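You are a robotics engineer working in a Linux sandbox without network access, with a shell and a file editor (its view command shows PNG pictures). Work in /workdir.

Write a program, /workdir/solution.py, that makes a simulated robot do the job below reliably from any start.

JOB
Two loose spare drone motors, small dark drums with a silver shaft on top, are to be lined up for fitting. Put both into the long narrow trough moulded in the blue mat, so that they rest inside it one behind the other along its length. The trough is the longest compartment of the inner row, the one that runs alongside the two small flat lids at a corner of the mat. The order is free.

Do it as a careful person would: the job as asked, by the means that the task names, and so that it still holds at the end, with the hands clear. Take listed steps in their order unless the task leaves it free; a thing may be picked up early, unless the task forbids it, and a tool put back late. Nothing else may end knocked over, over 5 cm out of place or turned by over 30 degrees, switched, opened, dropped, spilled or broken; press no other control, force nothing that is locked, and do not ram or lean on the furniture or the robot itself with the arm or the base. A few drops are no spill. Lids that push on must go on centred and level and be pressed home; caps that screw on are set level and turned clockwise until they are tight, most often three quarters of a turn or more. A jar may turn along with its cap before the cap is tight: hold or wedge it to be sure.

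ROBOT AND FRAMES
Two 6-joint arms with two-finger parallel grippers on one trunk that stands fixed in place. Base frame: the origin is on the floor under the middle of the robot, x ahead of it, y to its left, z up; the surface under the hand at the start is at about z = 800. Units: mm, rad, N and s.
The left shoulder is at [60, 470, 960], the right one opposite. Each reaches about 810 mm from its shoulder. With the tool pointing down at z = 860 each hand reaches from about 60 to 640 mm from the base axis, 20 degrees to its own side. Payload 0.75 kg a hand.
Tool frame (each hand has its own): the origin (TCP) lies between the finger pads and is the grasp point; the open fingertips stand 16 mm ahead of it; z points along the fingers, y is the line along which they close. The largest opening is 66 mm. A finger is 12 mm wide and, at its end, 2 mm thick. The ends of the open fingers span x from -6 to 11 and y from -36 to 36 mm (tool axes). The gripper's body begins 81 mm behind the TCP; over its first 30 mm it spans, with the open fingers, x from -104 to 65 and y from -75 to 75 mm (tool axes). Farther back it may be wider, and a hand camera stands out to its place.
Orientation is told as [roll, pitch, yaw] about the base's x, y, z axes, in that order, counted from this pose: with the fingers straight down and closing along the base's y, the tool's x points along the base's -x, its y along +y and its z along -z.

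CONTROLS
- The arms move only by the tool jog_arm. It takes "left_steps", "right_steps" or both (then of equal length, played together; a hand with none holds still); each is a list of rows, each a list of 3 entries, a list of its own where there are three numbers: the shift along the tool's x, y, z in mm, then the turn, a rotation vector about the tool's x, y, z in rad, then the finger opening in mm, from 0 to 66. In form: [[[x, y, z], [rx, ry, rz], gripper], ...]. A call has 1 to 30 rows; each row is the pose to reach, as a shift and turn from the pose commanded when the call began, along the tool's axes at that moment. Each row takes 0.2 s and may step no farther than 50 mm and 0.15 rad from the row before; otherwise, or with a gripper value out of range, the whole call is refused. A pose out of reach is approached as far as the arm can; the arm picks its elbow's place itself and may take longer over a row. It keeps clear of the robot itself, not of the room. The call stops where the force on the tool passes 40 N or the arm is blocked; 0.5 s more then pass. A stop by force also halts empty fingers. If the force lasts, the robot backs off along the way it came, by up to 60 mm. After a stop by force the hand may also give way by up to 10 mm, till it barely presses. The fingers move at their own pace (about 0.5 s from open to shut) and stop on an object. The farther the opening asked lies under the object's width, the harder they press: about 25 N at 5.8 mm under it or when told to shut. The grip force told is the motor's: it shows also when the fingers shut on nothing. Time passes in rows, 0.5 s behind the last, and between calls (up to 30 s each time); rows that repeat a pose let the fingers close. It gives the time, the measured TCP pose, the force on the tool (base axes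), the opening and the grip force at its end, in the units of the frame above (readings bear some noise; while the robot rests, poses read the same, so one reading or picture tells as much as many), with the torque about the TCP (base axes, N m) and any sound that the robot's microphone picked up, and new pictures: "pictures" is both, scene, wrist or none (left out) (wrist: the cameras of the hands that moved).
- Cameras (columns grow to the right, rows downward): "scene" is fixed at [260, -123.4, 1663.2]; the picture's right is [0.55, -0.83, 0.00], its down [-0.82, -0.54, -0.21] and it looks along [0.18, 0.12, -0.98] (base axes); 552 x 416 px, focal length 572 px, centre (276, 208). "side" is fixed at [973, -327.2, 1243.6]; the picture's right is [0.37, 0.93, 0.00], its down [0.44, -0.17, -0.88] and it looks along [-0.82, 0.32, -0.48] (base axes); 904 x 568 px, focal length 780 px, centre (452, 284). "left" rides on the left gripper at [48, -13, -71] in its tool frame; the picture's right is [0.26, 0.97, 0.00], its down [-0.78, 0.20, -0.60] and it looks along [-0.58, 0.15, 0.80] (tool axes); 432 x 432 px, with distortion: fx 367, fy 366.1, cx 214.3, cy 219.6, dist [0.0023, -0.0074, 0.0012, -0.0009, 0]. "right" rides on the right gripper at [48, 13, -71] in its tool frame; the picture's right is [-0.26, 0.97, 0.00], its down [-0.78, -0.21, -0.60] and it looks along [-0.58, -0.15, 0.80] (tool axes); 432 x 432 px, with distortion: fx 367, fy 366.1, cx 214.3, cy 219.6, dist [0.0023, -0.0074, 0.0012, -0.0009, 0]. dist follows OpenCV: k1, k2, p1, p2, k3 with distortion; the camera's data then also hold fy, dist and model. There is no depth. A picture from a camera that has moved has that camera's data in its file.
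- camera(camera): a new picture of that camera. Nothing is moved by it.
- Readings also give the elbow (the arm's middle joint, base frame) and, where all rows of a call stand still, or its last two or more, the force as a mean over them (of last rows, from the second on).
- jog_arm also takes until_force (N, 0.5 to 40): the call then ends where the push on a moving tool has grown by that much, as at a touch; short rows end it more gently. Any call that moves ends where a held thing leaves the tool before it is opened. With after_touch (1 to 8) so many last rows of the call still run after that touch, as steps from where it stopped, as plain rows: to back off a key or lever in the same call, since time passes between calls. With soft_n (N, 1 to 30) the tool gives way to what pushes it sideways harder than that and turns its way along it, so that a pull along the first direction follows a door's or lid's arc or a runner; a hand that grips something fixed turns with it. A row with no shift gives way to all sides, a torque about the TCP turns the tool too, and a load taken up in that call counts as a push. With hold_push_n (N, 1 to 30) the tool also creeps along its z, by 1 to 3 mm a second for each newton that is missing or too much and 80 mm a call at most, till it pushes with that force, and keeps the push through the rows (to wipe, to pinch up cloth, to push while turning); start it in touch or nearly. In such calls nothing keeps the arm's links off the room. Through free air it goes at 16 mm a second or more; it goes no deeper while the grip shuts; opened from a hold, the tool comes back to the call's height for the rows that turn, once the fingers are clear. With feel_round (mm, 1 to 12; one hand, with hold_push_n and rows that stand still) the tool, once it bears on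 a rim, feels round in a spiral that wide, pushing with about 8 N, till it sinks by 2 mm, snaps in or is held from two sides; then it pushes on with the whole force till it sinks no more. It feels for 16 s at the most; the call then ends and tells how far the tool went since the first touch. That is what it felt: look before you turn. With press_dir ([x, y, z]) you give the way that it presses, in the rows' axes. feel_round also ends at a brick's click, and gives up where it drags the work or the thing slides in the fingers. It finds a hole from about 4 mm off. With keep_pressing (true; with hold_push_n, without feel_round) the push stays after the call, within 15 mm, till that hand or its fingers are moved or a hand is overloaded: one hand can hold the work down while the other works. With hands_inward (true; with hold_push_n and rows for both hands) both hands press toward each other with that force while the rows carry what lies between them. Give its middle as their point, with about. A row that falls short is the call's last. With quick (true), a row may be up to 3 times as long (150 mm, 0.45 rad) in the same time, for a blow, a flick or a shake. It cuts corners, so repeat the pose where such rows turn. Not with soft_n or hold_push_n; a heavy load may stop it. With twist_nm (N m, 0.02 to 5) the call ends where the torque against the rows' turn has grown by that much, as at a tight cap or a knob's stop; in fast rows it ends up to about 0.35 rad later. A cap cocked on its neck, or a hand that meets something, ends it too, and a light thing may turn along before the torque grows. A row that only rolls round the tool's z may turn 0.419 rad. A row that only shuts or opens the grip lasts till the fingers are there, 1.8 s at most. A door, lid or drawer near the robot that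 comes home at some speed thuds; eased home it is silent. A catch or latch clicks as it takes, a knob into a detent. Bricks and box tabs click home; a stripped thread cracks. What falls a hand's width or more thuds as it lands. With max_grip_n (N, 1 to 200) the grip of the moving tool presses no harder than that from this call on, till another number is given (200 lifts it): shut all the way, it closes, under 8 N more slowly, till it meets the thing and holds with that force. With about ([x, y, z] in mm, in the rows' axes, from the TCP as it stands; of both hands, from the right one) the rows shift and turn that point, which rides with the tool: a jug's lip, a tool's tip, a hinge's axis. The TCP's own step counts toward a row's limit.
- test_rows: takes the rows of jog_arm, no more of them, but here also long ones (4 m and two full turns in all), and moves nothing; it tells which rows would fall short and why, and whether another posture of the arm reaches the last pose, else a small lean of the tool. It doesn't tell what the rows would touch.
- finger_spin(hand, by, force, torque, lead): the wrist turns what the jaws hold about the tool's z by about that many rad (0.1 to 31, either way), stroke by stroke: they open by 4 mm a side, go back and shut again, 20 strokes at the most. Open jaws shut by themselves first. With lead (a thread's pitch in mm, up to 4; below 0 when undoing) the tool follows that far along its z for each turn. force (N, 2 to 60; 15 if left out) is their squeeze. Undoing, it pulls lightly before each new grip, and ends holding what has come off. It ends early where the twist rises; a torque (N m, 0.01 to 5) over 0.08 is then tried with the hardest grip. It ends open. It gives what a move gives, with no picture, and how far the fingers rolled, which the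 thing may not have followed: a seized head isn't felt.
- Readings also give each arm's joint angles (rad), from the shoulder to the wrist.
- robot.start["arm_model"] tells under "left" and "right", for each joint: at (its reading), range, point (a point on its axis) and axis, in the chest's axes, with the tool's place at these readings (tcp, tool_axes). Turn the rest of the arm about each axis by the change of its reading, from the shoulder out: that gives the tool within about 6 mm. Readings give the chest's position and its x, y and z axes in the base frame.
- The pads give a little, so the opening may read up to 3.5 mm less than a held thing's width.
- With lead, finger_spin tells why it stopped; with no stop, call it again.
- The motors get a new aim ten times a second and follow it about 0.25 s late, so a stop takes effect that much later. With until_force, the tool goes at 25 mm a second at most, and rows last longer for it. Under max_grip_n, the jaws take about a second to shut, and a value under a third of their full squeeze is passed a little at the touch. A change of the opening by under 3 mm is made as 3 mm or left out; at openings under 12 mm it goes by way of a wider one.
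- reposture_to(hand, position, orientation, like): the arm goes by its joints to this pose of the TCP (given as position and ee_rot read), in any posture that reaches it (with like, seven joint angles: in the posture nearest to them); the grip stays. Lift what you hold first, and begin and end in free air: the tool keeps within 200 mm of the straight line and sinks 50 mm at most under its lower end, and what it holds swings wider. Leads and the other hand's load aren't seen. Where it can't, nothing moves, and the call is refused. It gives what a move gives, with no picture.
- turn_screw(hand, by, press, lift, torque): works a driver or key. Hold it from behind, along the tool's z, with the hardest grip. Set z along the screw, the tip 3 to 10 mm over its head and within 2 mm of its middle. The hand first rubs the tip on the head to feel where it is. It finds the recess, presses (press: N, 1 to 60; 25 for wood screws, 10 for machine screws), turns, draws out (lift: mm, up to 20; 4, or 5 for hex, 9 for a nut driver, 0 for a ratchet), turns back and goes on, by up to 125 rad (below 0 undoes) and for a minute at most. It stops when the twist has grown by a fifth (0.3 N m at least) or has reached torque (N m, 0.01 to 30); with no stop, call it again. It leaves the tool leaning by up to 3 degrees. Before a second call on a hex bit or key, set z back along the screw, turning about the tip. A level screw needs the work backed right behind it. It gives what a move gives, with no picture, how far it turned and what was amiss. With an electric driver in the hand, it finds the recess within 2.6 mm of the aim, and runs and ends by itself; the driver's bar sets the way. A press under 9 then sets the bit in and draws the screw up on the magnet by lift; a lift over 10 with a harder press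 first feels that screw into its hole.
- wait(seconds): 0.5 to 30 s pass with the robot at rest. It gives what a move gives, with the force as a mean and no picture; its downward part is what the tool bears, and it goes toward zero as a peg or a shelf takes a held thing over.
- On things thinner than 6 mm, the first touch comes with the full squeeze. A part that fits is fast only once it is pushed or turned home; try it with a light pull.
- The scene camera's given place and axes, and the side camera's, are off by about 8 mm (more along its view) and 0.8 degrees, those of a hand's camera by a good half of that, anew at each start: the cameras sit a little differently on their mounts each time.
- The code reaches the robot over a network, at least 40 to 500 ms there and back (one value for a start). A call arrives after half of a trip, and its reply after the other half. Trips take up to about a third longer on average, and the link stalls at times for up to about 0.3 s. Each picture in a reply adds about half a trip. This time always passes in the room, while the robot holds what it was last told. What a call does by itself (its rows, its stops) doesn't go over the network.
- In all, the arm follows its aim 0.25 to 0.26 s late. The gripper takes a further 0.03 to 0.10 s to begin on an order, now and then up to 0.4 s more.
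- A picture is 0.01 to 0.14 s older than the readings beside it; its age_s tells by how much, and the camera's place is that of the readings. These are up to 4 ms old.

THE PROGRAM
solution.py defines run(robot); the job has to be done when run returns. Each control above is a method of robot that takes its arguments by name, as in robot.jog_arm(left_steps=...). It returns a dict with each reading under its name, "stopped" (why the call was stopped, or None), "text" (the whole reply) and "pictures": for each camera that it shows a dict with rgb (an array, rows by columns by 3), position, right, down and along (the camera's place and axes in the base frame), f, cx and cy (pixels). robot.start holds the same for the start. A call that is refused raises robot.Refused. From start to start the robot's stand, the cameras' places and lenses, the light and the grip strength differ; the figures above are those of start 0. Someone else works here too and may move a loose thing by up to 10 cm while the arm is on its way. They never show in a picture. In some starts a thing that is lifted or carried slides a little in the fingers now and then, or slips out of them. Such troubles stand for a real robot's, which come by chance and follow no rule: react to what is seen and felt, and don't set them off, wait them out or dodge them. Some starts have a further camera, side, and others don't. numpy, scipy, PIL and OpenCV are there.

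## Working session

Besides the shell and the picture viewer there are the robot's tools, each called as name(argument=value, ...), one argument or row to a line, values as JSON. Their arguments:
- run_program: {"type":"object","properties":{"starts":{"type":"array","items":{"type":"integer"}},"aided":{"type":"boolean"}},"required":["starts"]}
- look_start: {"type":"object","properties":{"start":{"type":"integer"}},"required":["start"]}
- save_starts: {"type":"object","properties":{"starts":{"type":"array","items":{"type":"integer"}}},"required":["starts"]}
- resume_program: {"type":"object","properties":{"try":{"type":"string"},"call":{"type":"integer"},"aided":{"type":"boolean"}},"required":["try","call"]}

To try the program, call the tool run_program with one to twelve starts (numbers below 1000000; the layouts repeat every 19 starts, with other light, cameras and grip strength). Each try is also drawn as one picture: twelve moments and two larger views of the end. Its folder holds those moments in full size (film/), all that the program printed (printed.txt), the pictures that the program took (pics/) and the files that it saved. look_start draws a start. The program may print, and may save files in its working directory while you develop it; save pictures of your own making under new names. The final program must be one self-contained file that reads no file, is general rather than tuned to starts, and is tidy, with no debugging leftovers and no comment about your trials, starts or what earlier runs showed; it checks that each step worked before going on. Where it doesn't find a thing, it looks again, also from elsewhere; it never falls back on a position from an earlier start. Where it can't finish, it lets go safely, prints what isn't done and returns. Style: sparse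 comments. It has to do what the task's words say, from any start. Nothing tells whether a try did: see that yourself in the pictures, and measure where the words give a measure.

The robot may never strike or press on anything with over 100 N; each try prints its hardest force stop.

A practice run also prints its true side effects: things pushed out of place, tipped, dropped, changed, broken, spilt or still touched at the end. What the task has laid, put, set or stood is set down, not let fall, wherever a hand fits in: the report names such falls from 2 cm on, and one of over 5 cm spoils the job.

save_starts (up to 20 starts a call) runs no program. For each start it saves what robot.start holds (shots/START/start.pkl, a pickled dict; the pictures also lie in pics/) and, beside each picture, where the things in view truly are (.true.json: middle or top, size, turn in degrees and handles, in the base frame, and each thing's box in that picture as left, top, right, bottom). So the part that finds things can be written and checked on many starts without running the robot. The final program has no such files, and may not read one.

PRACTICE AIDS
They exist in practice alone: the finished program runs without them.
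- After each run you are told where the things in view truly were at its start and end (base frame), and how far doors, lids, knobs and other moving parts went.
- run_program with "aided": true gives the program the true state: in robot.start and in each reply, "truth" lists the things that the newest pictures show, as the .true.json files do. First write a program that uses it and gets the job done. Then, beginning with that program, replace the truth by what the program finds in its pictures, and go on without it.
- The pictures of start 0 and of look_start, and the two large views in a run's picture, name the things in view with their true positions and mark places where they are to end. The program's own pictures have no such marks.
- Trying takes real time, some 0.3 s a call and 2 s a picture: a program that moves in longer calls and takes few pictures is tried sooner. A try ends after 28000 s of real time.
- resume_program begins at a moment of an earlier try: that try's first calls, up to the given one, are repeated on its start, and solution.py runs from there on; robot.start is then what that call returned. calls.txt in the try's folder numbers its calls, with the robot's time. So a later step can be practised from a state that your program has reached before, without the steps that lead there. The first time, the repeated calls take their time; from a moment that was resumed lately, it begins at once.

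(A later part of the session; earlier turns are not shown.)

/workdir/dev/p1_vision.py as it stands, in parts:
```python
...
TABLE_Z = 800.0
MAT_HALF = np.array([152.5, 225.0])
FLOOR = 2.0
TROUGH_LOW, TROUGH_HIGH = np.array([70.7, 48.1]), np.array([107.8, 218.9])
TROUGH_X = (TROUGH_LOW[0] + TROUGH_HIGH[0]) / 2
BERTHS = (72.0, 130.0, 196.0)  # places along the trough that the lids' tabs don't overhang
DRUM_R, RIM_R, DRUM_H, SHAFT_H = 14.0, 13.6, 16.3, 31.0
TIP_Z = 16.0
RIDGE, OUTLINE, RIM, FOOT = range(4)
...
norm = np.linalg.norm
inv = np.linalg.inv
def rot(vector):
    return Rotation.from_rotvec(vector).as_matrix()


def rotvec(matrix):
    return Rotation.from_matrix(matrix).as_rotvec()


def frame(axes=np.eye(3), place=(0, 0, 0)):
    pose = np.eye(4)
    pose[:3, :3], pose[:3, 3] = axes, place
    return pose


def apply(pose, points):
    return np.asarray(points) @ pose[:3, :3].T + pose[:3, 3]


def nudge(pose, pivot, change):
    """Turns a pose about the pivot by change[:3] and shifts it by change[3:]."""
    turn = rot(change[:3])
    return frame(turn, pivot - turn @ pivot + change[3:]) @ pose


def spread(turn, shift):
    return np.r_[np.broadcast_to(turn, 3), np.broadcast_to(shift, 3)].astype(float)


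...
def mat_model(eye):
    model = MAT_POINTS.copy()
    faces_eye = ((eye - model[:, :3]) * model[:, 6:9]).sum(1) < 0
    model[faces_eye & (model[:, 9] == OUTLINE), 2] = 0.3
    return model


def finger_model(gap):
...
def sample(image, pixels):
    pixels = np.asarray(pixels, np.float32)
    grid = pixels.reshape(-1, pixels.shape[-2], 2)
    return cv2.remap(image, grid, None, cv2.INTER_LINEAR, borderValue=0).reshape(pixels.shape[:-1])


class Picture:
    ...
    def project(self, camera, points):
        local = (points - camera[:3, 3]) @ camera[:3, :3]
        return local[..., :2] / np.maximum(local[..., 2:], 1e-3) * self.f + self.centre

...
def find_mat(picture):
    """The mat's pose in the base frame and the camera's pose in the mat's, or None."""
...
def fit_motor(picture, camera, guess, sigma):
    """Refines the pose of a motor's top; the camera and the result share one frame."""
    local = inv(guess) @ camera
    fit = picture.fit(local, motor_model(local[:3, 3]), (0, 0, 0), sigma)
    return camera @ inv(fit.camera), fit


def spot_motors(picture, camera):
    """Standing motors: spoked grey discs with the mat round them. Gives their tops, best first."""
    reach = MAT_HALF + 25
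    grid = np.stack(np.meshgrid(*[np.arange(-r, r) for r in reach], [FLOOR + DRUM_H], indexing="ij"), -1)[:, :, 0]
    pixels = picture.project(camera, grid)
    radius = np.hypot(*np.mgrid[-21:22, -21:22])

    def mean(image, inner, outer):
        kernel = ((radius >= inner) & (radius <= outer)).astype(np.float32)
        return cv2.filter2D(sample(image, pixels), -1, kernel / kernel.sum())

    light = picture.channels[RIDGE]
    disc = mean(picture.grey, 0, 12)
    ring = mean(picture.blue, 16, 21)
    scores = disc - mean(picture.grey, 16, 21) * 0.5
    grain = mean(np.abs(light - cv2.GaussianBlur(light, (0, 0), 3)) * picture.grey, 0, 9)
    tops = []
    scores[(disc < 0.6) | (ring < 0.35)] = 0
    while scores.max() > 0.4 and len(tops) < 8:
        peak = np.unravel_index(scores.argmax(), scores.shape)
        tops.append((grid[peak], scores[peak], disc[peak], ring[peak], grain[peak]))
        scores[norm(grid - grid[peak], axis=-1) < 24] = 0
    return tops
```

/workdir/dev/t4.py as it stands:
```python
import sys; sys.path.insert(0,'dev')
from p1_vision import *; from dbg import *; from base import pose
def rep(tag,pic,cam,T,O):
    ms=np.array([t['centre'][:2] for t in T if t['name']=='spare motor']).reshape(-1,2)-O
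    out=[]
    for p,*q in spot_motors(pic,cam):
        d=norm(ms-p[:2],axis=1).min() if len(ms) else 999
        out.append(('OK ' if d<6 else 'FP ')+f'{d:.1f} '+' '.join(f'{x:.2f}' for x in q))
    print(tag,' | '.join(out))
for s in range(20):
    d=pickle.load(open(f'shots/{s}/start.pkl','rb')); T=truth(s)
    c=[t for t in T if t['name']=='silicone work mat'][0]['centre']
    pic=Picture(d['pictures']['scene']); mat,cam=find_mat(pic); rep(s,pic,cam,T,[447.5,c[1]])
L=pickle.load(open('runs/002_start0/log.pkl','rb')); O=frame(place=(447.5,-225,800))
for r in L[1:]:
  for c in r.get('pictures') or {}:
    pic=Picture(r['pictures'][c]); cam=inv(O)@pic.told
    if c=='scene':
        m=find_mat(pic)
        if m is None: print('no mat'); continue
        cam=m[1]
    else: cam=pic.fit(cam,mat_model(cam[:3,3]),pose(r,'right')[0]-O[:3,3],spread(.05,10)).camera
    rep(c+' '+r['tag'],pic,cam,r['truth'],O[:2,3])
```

View /workdir/m0.png

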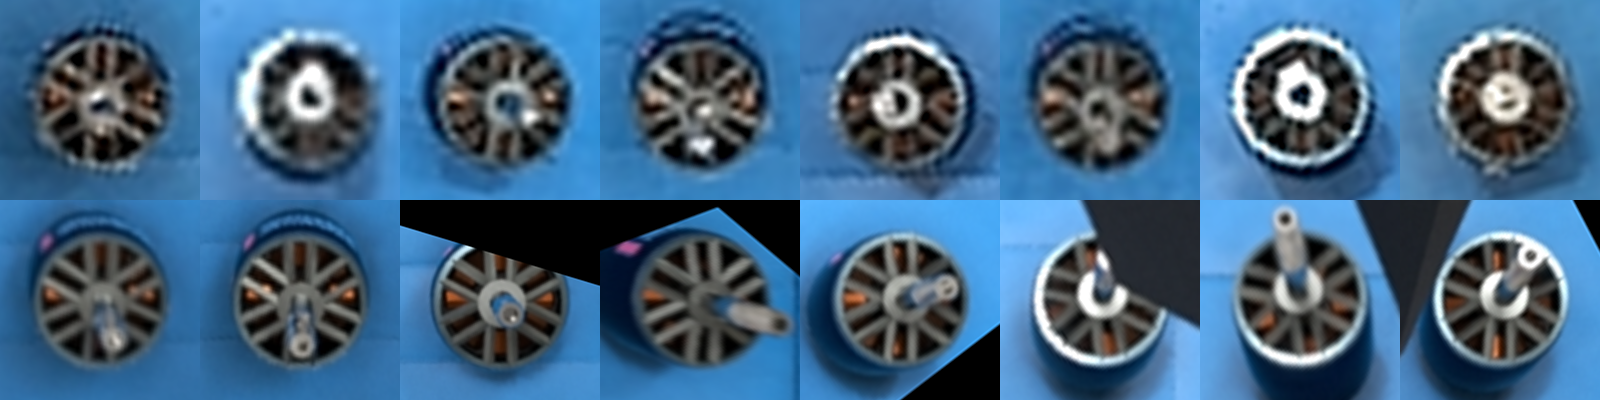

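```bash
cd /workdir; python3 - <<'E'
s=open('dev/p1_vision.py').read()
s=s[:s.index('def spot_motors')]+'''def spot_motors(picture, camera):
    """Tops of standing motors, best first: grey discs with a light hub and rim round dark spoked gaps."""
    reach = MAT_HALF + 25
    grid = np.stack(np.meshgrid(*[np.arange(-r, r) for r in reach], [FLOOR + DRUM_H], indexing="ij"), -1)[:, :, 0]
    pixels = picture.project(camera, grid)
    radius = np.hypot(*np.mgrid[-21:22, -21:22])

    def mean(image, inner, outer):
        kernel = ((radius >= inner) & (radius <= outer)).astype(np.float32)
        return cv2.filter2D(image, -1, kernel / kernel.sum())

    grey, blue, red = (sample(image, pixels) for image in (picture.grey, picture.blue, 3 * picture.channels[RIM]))
    disc, ring, gaps = mean(grey, 0, 12), mean(blue, 16, 21), mean(red, 6, 10.5)
    hub = mean(red, 0, 4.5) - gaps
    rim = mean(red, 12, 13.5) - gaps
    grain = mean(np.abs(red - cv2.GaussianBlur(red, (0, 0), 2)), 5, 10)
    scores = disc - mean(grey, 16, 21) * 0.5
    tops = []
    scores[(disc < 0.7) | (ring < 0.35)] = 0
    while scores.max() > 0.4 and len(tops) < 18:
        peak = np.unravel_index(scores.argmax(), scores.shape)
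        tops.append((grid[peak], scores[peak], disc[peak], ring[peak], grain[peak], hub[peak], rim[peak]))
        scores[norm(grid - grid[peak], axis=-1) < 24] = 0
    return tops
'''
open('dev/p1_vision.py','w').write(s)
E
python3 dev/t4.py | tr '|' '\n' | sed -E 's/.*(OK|FP)/\1/' > /tmp/o.txt; echo "kind d score disc ring grain hub rim"; grep OK /tmp/o.txt | sort -k6 -n | head -12; echo; grep OK /tmp/o.txt | sort -k7 -n | head -8; echo;  grep FP /tmp/o.txt | sort -k6 -nr | head -14; echo; grep FP /tmp/o.txt | sort -k7 -nr | head -8; echo; grep FP /tmp/o.txt | sort -k3 -nr | head -8
```

```text
kind d score disc ring grain hub rim
OK 0.0 0.98 0.98 1.00 0.05 0.45 -0.11 
OK 1.0 0.97 0.97 1.00 0.06 0.63 0.02 
OK 1.0 0.98 0.98 1.00 0.06 0.38 -0.05 
OK 1.0 1.00 1.00 1.00 0.06 0.40 0.08 
OK 1.4 0.91 0.91 0.99 0.06 0.30 0.06 
OK 1.4 0.94 0.94 0.96 0.06 0.30 -0.07 
OK 0.0 0.96 0.96 1.00 0.07 0.58 0.06 
OK 0.0 0.96 0.99 0.89 0.07 0.45 -0.10 
OK 0.0 0.99 0.99 1.00 0.07 0.42 -0.09 
OK 0.0 0.99 0.99 1.00 0.07 0.45 0.01 
OK 0.0 0.99 0.99 1.00 0.07 0.50 -0.02 
OK 1.0 0.91 0.91 1.00 0.07 0.29 -0.13 

OK 0.0 0.95 0.97 0.53 0.24 0.04 -0.09 
OK 1.0 0.96 0.96 1.00 0.07 0.11 -0.26 
OK 1.4 1.00 1.00 0.98 0.12 0.13 0.15 
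OK 1.0 0.99 0.99 1.00 0.10 0.17 -0.07 
OK 1.0 0.93 0.93 1.00 0.08 0.20 -0.21 
OK 1.0 0.95 0.95 1.00 0.08 0.20 -0.30 
OK 1.0 0.96 0.96 1.00 0.08 0.22 -0.27 
OK 1.4 0.95 0.95 1.00 0.08 0.22 -0.31 

FP 64.7 0.76 0.80 0.35 0.28 0.19 -1.58 
FP 24.7 0.77 0.95 0.42 0.25 0.14 0.14 
FP 152.6 0.56 0.70 0.35 0.22 0.09 -0.80 
FP 23.3 0.71 0.80 0.36 0.18 0.10 -0.73 
FP 182.0 0.82 0.89 0.47 0.18 0.12 -0.87 
FP 368.1 0.65 0.81 0.35 0.15 0.01 -0.83 
FP 176.0 0.66 0.82 0.35 0.14 -0.02 -0.72 
FP 170.1 0.60 0.79 0.35 0.12 -0.02 -0.67 
FP 343.1 0.63 0.80 0.35 0.10 -0.02 -0.46 
FP 167.4 0.63 0.79 0.35 0.10 -0.08 -0.58 
FP 140.3 0.51 0.81 0.36 0.10 -0.01 0.03 
FP 349.0 0.63 0.80 0.36 0.09 -0.07 -0.48
FP 349.0 0.62 0.79 0.36 0.09 -0.05 -0.49 
FP 349.0 0.62 0.79 0.36 0.09 -0.03 -0.48 

FP 228.6 0.72 0.99 0.37 0.05 0.26 -0.16 
FP 170.4 0.86 1.00 0.63 0.05 0.26 -0.11 
FP 89.0 0.64 0.92 0.35 0.05 0.25 -0.12 
FP 107.6 0.62 0.91 0.35 0.05 0.24 -0.07 
FP 173.6 0.63 0.92 0.37 0.07 0.23 -0.24 
FP 146.6 0.69 0.99 0.35 0.05 0.22 -0.07 
FP 335.8 0.80 1.00 0.46 0.04 0.21 -0.10 
FP 37.3 0.64 0.95 0.36 0.05 0.20 -0.09 

FP 217.6 0.95 1.00 0.79 0.02 0.01 -0.18 
FP 245.8 0.94 1.00 0.73 0.03 0.03 -0.24 
FP 172.6 0.93 0.98 0.86 0.05 0.14 -0.19 
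FP 72.1 0.90 1.00 0.45 0.02 -0.03 -0.17 
FP 106.8 0.88 1.00 0.49 0.02 -0.03 0.03 
FP 193.5 0.87 1.00 0.48 0.01 -0.02 0.03 
FP 168.4 0.87 1.00 0.51 0.01 -0.01 0.00 
FP 121.8 0.87 0.95 0.53 0.07 0.00 -0.70 
```

```bash
cd /workdir; python3 - <<'E'
s=open('dev/p1_vision.py').read()
s=s[:s.index('    hub = mean(red, 0, 4.5) - gaps')]+'''    hub, rim = mean(red, 0, 4.5) - gaps, mean(red, 12, 13.5) - gaps
    grain = mean(np.abs(red - cv2.GaussianBlur(red, (0, 0), 2)), 5, 10)
    likeness = ring + np.minimum(hub, 0.3) + 3 * np.minimum(grain, 0.2)
    roundness = (disc + 0.5 * ring) * (disc > 0.75) * (ring > 0.35)
    found = []
    while roundness.max() > 0:
        peak = np.unravel_index(roundness.argmax(), roundness.shape)
        if likeness[peak] > 1.05 and rim[peak] > -0.55:
            found.append((likeness[peak], grid[peak]))
        roundness[norm(grid - grid[peak], axis=-1) < 22] = 0
    return [top for _, top in sorted(found, key=lambda pair: -pair[0])]
'''
open('dev/p1_vision.py','w').write(s)
E
cat > dev/p2_arm.py <<'E'


class Trouble(Exception):
    """A step didn't work out."""


def attitude(heading, lean):
    """Fingers down, leaning out toward the heading, closing level and square to it."""
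    return rot([0, 0, heading]) @ rot([0, -lean, 0]) @ np.diag([-1.0, 1, -1])


def blend(start, end, part):
    turn = rot(part * rotvec(end[:3, :3] @ start[:3, :3].T))
    return frame(turn @ start[:3, :3], start[:3, 3] + part * (end[:3, 3] - start[:3, 3]))


def shifted(pose, shift):
    return frame(place=shift) @ pose


def backed(pose, distance):
    return pose @ frame(place=(0, 0, -distance))


class Arm:
    """Moves one arm in the frame of its readings, making up for the friction in its joints."""

    def __init__(self, robot, side):
        self.robot, self.side = robot, side
        self.reply = start = robot.start
        model = start["arm_model"][side]
        chest = frame(np.array(start["chest axes"], float).T, start["chest position"])
        axes = np.array(model["axis"], float) @ chest[:3, :3].T
        self.used = norm(axes, axis=1) > 0.5
        self.axes = axes[self.used] / norm(axes[self.used], axis=1, keepdims=True)
        self.pivots = apply(chest, model["point"])[self.used]
        self.rest = np.array(model["at"])[self.used]
        self.rest_tool = chest @ frame(Rotation.from_matrix(np.transpose(model["tool_axes"])).as_matrix(), model["tcp"])
        self.shoulder = self.pivots[1]
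        self.span = norm(self.pivots[2] - self.pivots[1]) + norm(self.pivots[4] - self.pivots[2])
        self.hand_length = norm(self.rest_tool[:3, 3] - self.pivots[4])
        # how far each joint's command leads it while it turns down (first row) and up
        self.lead = np.array([[-3, -26, -9, -3, -20, -3], [3, 4, 11, 3, -6, 3]]) / 1000
        self.opening = self.read("finger_gap")
        self.aim = self.pose()

    def read(self, name):
        return self.reply[f"{self.side}_{name}"]

    def pose(self):
        turn = Rotation.from_euler("xyz", self.read("ee_rot")).as_matrix()
        return frame(turn @ attitude(0, 0), self.read("position"))

    def forward(self, angles):
        chain, pivots, axes = np.eye(4), [], []
        for pivot, axis, angle in zip(self.pivots, self.axes, angles - self.rest):
            pivots.append(apply(chain, pivot))
            axes.append(chain[:3, :3] @ axis)
            chain = chain @ nudge(np.eye(4), pivot, np.r_[axis * angle, 0, 0, 0])
        tool = chain @ self.rest_tool
        return tool, np.hstack([np.cross(axes, tool[:3, 3] - pivots), axes]).T

    def inverse(self, goal, angles=None):
        angles = np.array(self.read("joint angles"))[self.used] if angles is None else angles
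        for _ in range(40):
            tool, jacobian = self.forward(angles)
            miss = np.r_[goal[:3, 3] - tool[:3, 3], rotvec(goal[:3, :3] @ tool[:3, :3].T)]
            step = np.linalg.lstsq(jacobian, miss, rcond=None)[0]
            angles = angles + step / max(1, np.abs(step).max() / 0.2)
            if np.abs(step).max() < 1e-5:
                return angles
        raise Trouble("a pose is out of reach")

    def send(self, aims, look=False, **options):
        local = [inv(self.aim) @ aim for aim in aims]
        rows = [[pose[:3, 3].tolist(), rotvec(pose[:3, :3]).tolist(), float(self.opening)] for pose in local]
        self.reply = self.robot.jog_arm(**{f"{self.side}_steps": rows}, pictures="wrist" if look else "none", **options)
        self.aim = aims[-1]
        if self.reply["stopped"]:
            self.aim = self.forward(self.inverse(self.pose()) + self.lead.mean(0))[0]
            raise Trouble(f"the {self.side} arm was stopped: {self.reply['stopped']}")

    def move(self, goals, pace, look=False):
        """Goes straight from goal to goal, by about pace mm a row and easing into the last."""
        here = self.pose()
        first = angles = self.inverse(here)
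        lead = self.inverse(self.aim, angles) - angles
        aims, way = [], np.zeros(6)
        for goal in goals:
            rows = int(np.ceil(max(norm(goal[:3, 3] - here[:3, 3]) / pace,
                                   norm(rotvec(here[:3, :3].T @ goal[:3, :3])) / 0.08, 1)))
            parts = np.arange(1, rows + 1) / rows
            if goal is goals[-1]:
                parts = np.r_[parts[:-1], 1 - 0.4 / rows, 1 - 0.1 / rows, 1]
            for part in parts:
                after = self.inverse(blend(here, goal, part), angles)
                turns = np.abs(after - angles) > 3e-4
                way = np.where(turns, np.sign(after - angles), way)
                lead = np.where(way > 0, np.maximum(lead, self.lead[1]), lead)
                lead = np.where(way < 0, np.minimum(lead, self.lead[0]), lead)
                angles = after
                aims.append(self.forward(angles + lead)[0])
            here = goal
        for at in range(0, len(aims), 30):
            self.send(aims[at:at + 30], look and at + 30 >= len(aims))
        reached = self.inverse(self.pose())
        for row, sign in enumerate((-1, 1)):
            learnt = (way == sign) & (sign * (reached - first) > 0.006)
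            self.lead[row] += learnt * 0.5 * (angles + lead - reached - self.lead[row])

    def grip(self, opening, look=False):
        self.opening = opening
        self.send([self.aim] * 3, look)

    def park(self):
        here = self.pose()
        rest = frame(attitude(0, 0), (300, np.copysign(370, self.shoulder[1]), TABLE_Z + 220))
        if norm(rest[:3, 3] - here[:3, 3]) > 20:
            rise = [backed(here, 50), shifted(backed(here, 50), (0, 0, 40))] if here[2, 3] < TABLE_Z + 100 else []
            self.move(rise + [rest], 30)


class Hand:
    """Guides an arm in the mat's frame by what its camera shows."""

    def __init__(self, robot, side):
        self.arm = Arm(robot, side)
        self.mat = None
        self.mount = None
        self.offset, self.twist = np.zeros(3), np.eye(3)
        self.placed = False
        self.picture = None

    def tool(self):
        read = inv(self.mat) @ self.arm.pose()
        return frame(read[:3, :3] @ self.twist, read[:3, 3] + self.offset)

    def as_read(self, tool):
        return self.mat @ frame(tool[:3, :3] @ self.twist.T, tool[:3, 3] - self.offset)

    def camera(self):
        return self.tool() @ self.mount

    def stretch(self, tool):
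        """The share of its full length that the arm needs for this pose."""
        wrist = backed(self.as_read(tool), self.arm.hand_length)[:3, 3]
        return norm(wrist - self.arm.shoulder) / self.arm.span

    def go(self, *tools, pace=25, look=True):
        self.arm.move([self.as_read(tool) for tool in tools], pace, look)
        return look and self.look()

    def look(self):
        """Corrects the tool's pose from the newest picture; tells whether the mat was made out."""
        self.picture = picture = Picture(self.arm.reply["pictures"][self.arm.side])
        if self.mount is None and not self.find_fingers():
            return False
        guess = self.camera()
        for sigma in (spread(0.015, 3), spread(0.05, 11))[not self.placed:]:
            fit = picture.fit(guess, mat_model(guess[:3, 3]), self.tool()[:3, 3], sigma)
            needed = 80 if sigma[0] < 0.02 else 220
            if fit.count >= needed and fit.share > 0.75:
                tool, read = fit.camera @ inv(self.mount), inv(self.mat) @ self.arm.pose()
                self.offset, self.twist = tool[:3, 3] - read[:3, 3], read[:3, :3].T @ tool[:3, :3]
                self.placed = True
                return True
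        return False

    def find_fingers(self):
        guess = inv(self.arm.pose()) @ self.picture.told
        fit = self.picture.fit(guess, finger_model(self.arm.read("finger_gap")), (0, 0, TIP_Z), spread(0.005, 6))
        if fit.share > 0.8 and min((fit.points[:, 1] > 0).sum(), (fit.points[:, 1] < 0).sum()) >= 40:
            self.mount = fit.camera
        return self.mount is not None

    def measure(self, guess, sigma):
        """The pose of the motor's top near the guess, or None."""
        top, fit = fit_motor(self.picture, self.camera(), guess, sigma)
        rim = 2 * np.pi * RIM_R * self.picture.f[0] / norm(fit.camera[:3, 3]) / 3
        return top if fit.count > max(12, 0.3 * rim) and fit.share > 0.6 else None

    def motors_in_view(self):
        tops = [self.measure(frame(place=top), spread(1e-3, (3, 3, 1.5)))
                for top in spot_motors(self.picture, self.camera())]
        return [top[:3, 3] for top in tops if top is not None]
E
cat > dev/p3_task.py <<'E'


OPEN, RELEASE = 48.0, 41.0
TIP_HEIGHT = 9.5
CARRY_HEIGHT = 14.0
Plan = namedtuple("Plan", "hand top lean heading berth berth_heading route")


def grasp_pose(top, heading, lean):
    """The tool's pose with the fingers' middle line crossing the drum's axis just behind the tips."""
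    axes = attitude(heading, lean)
    crossing = top + (0, 0, TIP_HEIGHT + 4 * np.cos(lean) - FLOOR - DRUM_H)
    return frame(axes, crossing - (TIP_Z - 4) * axes[:, 2])


def berth_top(berth):
    return np.array([TROUGH_X, berth, FLOOR + DRUM_H])


def in_trough(top, slack=1.5):
    """Whether the foot of the motor with this top lies between the walls."""
    return bool(np.all(top[:2] > TROUGH_LOW + 13 - slack) and np.all(top[:2] < TROUGH_HIGH - 13 + slack))


def clearance(tools, opening, others, loaded=False):
    """The least room between the hand, at any of these poses, and the other motors."""
    balls = [(x, side * y, TIP_Z - depth, 1) for depth in range(0, 50, 7) for side in (-1, 1)
             for x in (-5 - 0.2 * depth, 0, 5 + 0.25 * depth) for y in (opening / 2, opening / 2 + 1 + 0.33 * depth)]
    balls = np.array(balls + [(48, y, -71, 16) for y in (-13, 13)] + [(0, 0, TIP_Z - 4, DRUM_R + 2)] * loaded)
    points = np.array([apply(tool, balls[:, :3]) for tool in tools])
    room = np.inf
    for top in others:
        out = norm(points[..., :2] - top[:2], axis=-1)
        for radius, height in ((DRUM_R, DRUM_H), (3, SHAFT_H)):
            gap = np.hypot(np.maximum(out - radius, 0), np.maximum(points[..., 2] - FLOOR - height, 0))
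            room = min(room, (gap - balls[:, 3]).min())
    return room


def find_route(hand, start, end, others):
    """A way from one grasp pose to another: low and round the other motor if it can be, else over it."""
    along = (end - start)[:2, 3]
    aside = np.array([-along[1], along[0], 0]) / max(norm(along), 1)
    for height in (CARRY_HEIGHT, SHAFT_H + 9):
        first, last = shifted(start, (0, 0, height)), shifted(end, (0, 0, height))
        for detour in (0, 25, -25, 50, -50, 75, -75):
            for part in (0.5, 0.25, 0.75)[:3 if detour else 1]:
                via = shifted(blend(first, last, part), detour * aside)
                if hand.stretch(via) > 0.975 or via[0, 3] > TROUGH_X + 20:
                    continue
                way = [blend(a, b, t) for a, b in ((first, via), (via, last)) for t in np.linspace(0, 1, 10)]
                if clearance(way, 2 * DRUM_R, others, loaded=True) > 7:
                    return [first] + [via] * bool(detour) + [last]
    return None


class Job:
    def __init__(self, robot):
        self.robot = robot
        self.hands = [Hand(robot, side) for side in ("left", "right")]
        self.active = None
        self.motors = []

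    def clear_hands(self):
        for hand in sorted(self.hands, key=lambda hand: hand.arm.pose()[2, 3]):
            hand.arm.park()
        self.active = None

    def survey(self):
        """Finds the mat and the motors with the arms out of the way."""
        self.clear_hands()
        picture = Picture(self.robot.camera(camera="scene")["pictures"]["scene"])
        found = find_mat(picture)
        if found is None:
            raise Trouble("the mat isn't to be seen")
        mat, camera = found
        for hand in self.hands:
            if hand.mat is None or norm(apply(inv(hand.mat) @ mat, berth_top(130)) - berth_top(130)) > 8:
                hand.mat, hand.placed = mat, False
        self.motors = spot_motors(picture, camera)[:2]
        print("motors at", [top[:2].round().tolist() for top in self.motors])

    def shoulder_heading(self, hand, top):
        away = top - apply(inv(hand.mat), hand.arm.shoulder)
        return np.arctan2(away[1], away[0])

    def plan(self, tops):
        """The hand, motor, berth and wrist attitude that need the least lean and leave room."""
        options = []
        for hand in self.hands:
            for top in tops:
                others = [other for other in self.motors if norm(other - top) > 20]
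                for berth in BERTHS:
                    if all(norm(other - berth_top(berth)) > 46 for other in others):
                        options += self.options(hand, top, berth, others)
        for _, hand, top, lean, heading, berth, berth_heading, others in sorted(options, key=lambda o: o[0]):
            start, end = grasp_pose(top, heading, lean), grasp_pose(berth_top(berth), berth_heading, lean)
            route = find_route(hand, start, end, others)
            if route:
                return Plan(hand, top, lean, heading, berth, berth_heading, route)
        raise Trouble("no hand can get at the motor")

    def options(self, hand, top, berth, others):
        def usable(place, heading, lean, opening):
            tool = grasp_pose(place, heading, lean)
            return hand.stretch(tool) < 0.96 and clearance([backed(tool, d) for d in (0, 12, 25, 40)], opening, others) > 4

        wanted = self.shoulder_heading(hand, berth_top(berth))
        square = np.pi * np.round(wanted / np.pi)
        wanted = square + np.clip(wanted - square, -0.42, 0.42)
        natural = self.shoulder_heading(hand, top)
        turns = [turn for turn in np.radians([0, 15, -15, 30, -30, 45, -45, 60, -60, 80, -80])
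                 if abs(wanted + turn - natural) < 1.6]
        for lean in np.radians(np.arange(16, 39, 2)):
            berth_heading = next((wanted + turn for turn in np.radians([0, 12, -12, 24, -24])
                                  if usable(berth_top(berth), wanted + turn, lean, RELEASE)), None)
            turn = berth_heading is not None and next((t for t in turns if usable(top, wanted + t, lean, OPEN)), False)
            if turn is not False:
                cost = np.degrees(lean + 0.1 * abs(turn)) + 0.03 * norm(top - berth_top(berth))
                cost += 10 * (hand is not self.active)
                return [(cost, hand, top, lean, wanted + turn, berth, berth_heading, others)]
        return []

    def take_up(self, hand):
        """Brings a hand over the mat and has it learn where its fingers and the mat truly are."""
        if self.active is hand:
            return
        self.clear_hands()
        self.active = hand
        hand.arm.opening = OPEN
        for x, y, z in ((-45, 125, 135), (-70, 70, 150), (-60, 160, 120), (-30, 20, 130)):
            heading = 0.4 * self.shoulder_heading(hand, np.array([x, y, z]))
            tool = frame(attitude(heading, 0.15), (x, y, z))
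            if hand.stretch(tool) < 0.975 and hand.go(tool, pace=30):
                return
        raise Trouble(f"the {hand.arm.side} hand can't make out the mat")

    def note(self, top):
        self.motors = [top] + [other for other in self.motors if norm(other - top) > 20][:1]

    def track(self, hand, top):
        """Where the hand's camera now sees the motor that was at top."""
        pose = hand.measure(frame(place=top), spread(1e-3, (4, 4, 2)))
        if pose is None:
            self.motors = [other for other in self.motors if norm(other - top) > 20]
            for other in hand.motors_in_view():
                self.note(other)
            raise Trouble("the motor isn't where it was")
        self.note(pose[:3, 3])
        return pose[:3, 3]

    def pick(self, plan):
        hand, top = plan.hand, plan.top
        hand.arm.opening = OPEN
        for distance in (90, 48, 14, 0, 0, 0, 0):
            goal = backed(grasp_pose(top, plan.heading, plan.lean), distance)
            hand.go(goal, pace=25 if distance > 40 else 10)
            top = self.track(hand, top)
            miss = grasp_pose(top, plan.heading, plan.lean)[:3, 3] - hand.tool()[:3, 3]
            print("pick", distance, top.round(1), miss.round(1))
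            if distance == 0 and norm(miss[:2]) < 1.8 and abs(miss[2]) < 1.2:
                break
        else:
            if norm(miss) > 3.5:
                raise Trouble("the fingers won't settle round the motor")
        held = inv(hand.tool()) @ frame(place=top)
        hand.arm.grip(0)
        self.motors = self.motors[1:]
        self.check_grip(hand)
        return held

    def check_grip(self, hand):
        if not 2 * DRUM_R - 6 < hand.arm.read("finger_gap") < 2 * DRUM_R + 4:
            raise Trouble("the motor isn't in the fingers")

    def watch_load(self, hand, held):
        """The held motor's pose in the tool's frame, seen anew as it may have slid."""
        self.check_grip(hand)
        for sigma in (spread((0.05, 0.05, 1e-3), 2), spread((0.25, 0.25, 1e-3), 5)):
            top = hand.measure(hand.tool() @ held, sigma)
            if top is not None:
                return inv(hand.tool()) @ top
        raise Trouble("the held motor can't be made out")

    def place(self, plan, held):
        hand = plan.hand
        hand.go(shifted(hand.tool(), (0, 0, plan.route[0][2, 3] - hand.tool()[2, 3])), pace=8)
        held = self.watch_load(hand, held)
        fixed = hand.go(*plan.route[1:], pace=15)
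        level = attitude(plan.berth_heading, plan.lean)
        seat = np.array([TROUGH_X, plan.berth, FLOOR])
        for _ in range(10):
            held = self.watch_load(hand, held)
            if not fixed:
                raise Trouble("the trough can't be made out")
            top = hand.tool() @ held
            miss = apply(top, (0, 0, -DRUM_H)) - seat
            centred = abs(miss[0]) < 1.8 and abs(miss[1]) < 4
            print("place", miss.round(1), np.degrees(top[:2, 2]).round(1))
            if miss[2] < 1.2 and in_trough(seat + miss, 0):
                break
            height = -1.0 if centred and miss[2] < 9 else 7.0
            foot = level @ apply(held, (0, 0, -DRUM_H))
            fixed = hand.go(frame(level, seat + (0, 0, height) - foot), pace=5)
        else:
            raise Trouble("the motor won't go into the trough")
        hand.arm.grip(RELEASE)
        hand.go(backed(hand.tool(), 20), backed(hand.tool(), 60), pace=10)
        self.note(top[:3, 3])
        top = self.track(hand, top[:3, 3])
        print("set down at", top.round(1))

    def recover(self):
        """Puts down what the working hand holds, opens it and draws it back."""
        hand = self.active
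        if hand is None or not hand.placed:
            return
        if hand.arm.opening == 0:
            if hand.arm.read("finger_gap") > 4:
                tool = hand.tool()
                low = TIP_HEIGHT - apply(tool, (0, 0, TIP_Z))[2]
                hand.go(shifted(tool, (0, 0, min(low, 0))), pace=5, look=False)
            hand.arm.grip(OPEN)
        if hand.tool()[2, 3] < 70:
            hand.go(backed(hand.tool(), 60), pace=12, look=False)

    def step(self):
        """Does the next thing that needs doing; tells whether the job is seen to be done."""
        loose = [top for top in self.motors if not in_trough(top)]
        if len(self.motors) < 2 or not loose:
            self.survey()
            loose = [top for top in self.motors if not in_trough(top, 2.5)]
            if not loose:
                if len(self.motors) < 2:
                    raise Trouble("a motor is missing")
                return True
        self.take_up(self.plan(loose).hand)
        plan = self.plan(loose)
        if plan.hand is self.active:
            print("plan", plan.hand.arm.side, plan.top.round(), np.degrees([plan.lean, plan.heading, plan.berth_heading]).round(), plan.berth, len(plan.route))
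            self.place(plan, self.pick(plan))
        return False


def run(robot):
    job = Job(robot)
    for _ in range(14):
        try:
            if job.step():
                print("Both motors rest in the trough.")
                return
        except (Trouble, robot.Refused) as trouble:
            print("trouble:", trouble)
            try:
                job.recover()
            except (Trouble, robot.Refused) as trouble:
                print("trouble:", trouble)
    job.clear_hands()
    print(f"Not done: {sum(in_trough(top) for top in job.motors)} of 2 motors are in the trough.")
E
cat > dev/p9_debug.py <<'E'


import pickle as _pickle
_LOG = []
class _Rec:
    def __init__(s, robot):
        s.r = robot; s.start = robot.start; s.Refused = robot.Refused; _LOG.append(('start', None, robot.start))
    def __getattr__(s, name):
        def f(**kw):
            out = getattr(s.r, name)(**kw); _LOG.append((name, kw, out)); return out
        return f
_LOOKS = []
_move = Arm.move
def _m(s, goals, pace, look=False):
    p0 = s.pose()[:3, 3]
    _move(s, goals, pace, look)
    print(f'   #{len(_LOG)-1} t{s.reply["time_s"]} {s.side} by', (goals[-1][:3, 3]-p0).round(1), 'miss', (s.pose()[:3, 3]-goals[-1][:3, 3]).round(1), 'F', s.read('ft_force'), 'gap', s.read('finger_gap'), s.read('grip_force'))
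Arm.move = _m
_look = Hand.look
def _l(s):
    ok = _look(s)
    print('      look', ok, 'offset', s.offset.round(1), 'twist', np.degrees(rotvec(s.twist)).round(1), 'tool', s.tool()[:3, 3].round(1))
    if s.mount is not None: _LOOKS.append(dict(call=len(_LOG)-1, side=s.arm.side, camera=s.camera(), mount=s.mount, mat=s.mat, ok=ok, tops=[]))
    return ok
Hand.look = _l
_meas = Hand.measure
def _me(s, guess, sigma):
    out = _meas(s, guess, sigma)
    _LOOKS[-1]['tops'].append((guess, sigma, out))
    return out
Hand.measure = _me
_run = run
def run(robot):
    np.set_printoptions(suppress=True, linewidth=200)
    try:
        _run(_Rec(robot))
    finally:
        _pickle.dump((_LOG, _LOOKS), open('log.pkl', 'wb'))
E
cat > dev/build.sh <<'E'
cd /workdir; cat dev/p1_vision.py dev/p2_arm.py dev/p3_task.py > dev/core.py; cp dev/core.py solution.py
[ "$1" = final ] || cat dev/p9_debug.py >> solution.py
python3 -c "import ast;ast.parse(open('solution.py').read())"
E
sh dev/build.sh
cat > dev/t6.py <<'E'
import sys; sys.path.insert(0,'dev')
from core import *; from dbg import *
class R:
    def __init__(s,d): s.start=d
for s in range(3):
    d=pickle.load(open(f'shots/{s}/start.pkl','rb')); j=Job(R(d))
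    pic=Picture(d['pictures']['scene']); mat,cam=find_mat(pic); j.motors=spot_motors(pic,cam)
    for h in j.hands: h.mat=mat
    for k in range(2):
        t=time.time(); p=j.plan([m for m in j.motors if not in_trough(m)]); print(s,p.hand.arm.side,p.top,np.degrees([p.lean,p.heading,p.berth_heading]),p.berth,len(p.route),time.time()-t)
        j.active=p.hand; j.motors=[m for m in j.motors if m is not p.top]+[berth_top(p.berth)]
E
python3 dev/t6.py
```

```text
0 right [ 12.5 115.   18.3] [16.  24.1 24.1] 130.0 2 0.025603771209716797
0 right [ -7.5 185.   18.3] [16.  24.1 24.1] 72.0 2 0.012872934341430664
1 right [ 14.5 115.   18.3] [16.  24.1 24.1] 130.0 2 0.014785528182983398
1 right [ -5.5 183.   18.3] [16.  24.1 24.1] 72.0 2 0.005630016326904297
2 right [ 12.5 115.   18.3] [16.  24.1 24.1] 72.0 2 0.014718055725097656
2 left [ -7.5 185.   18.3] [ 16.  -24.1 -24.1] 196.0 2 0.005227327346801758
```

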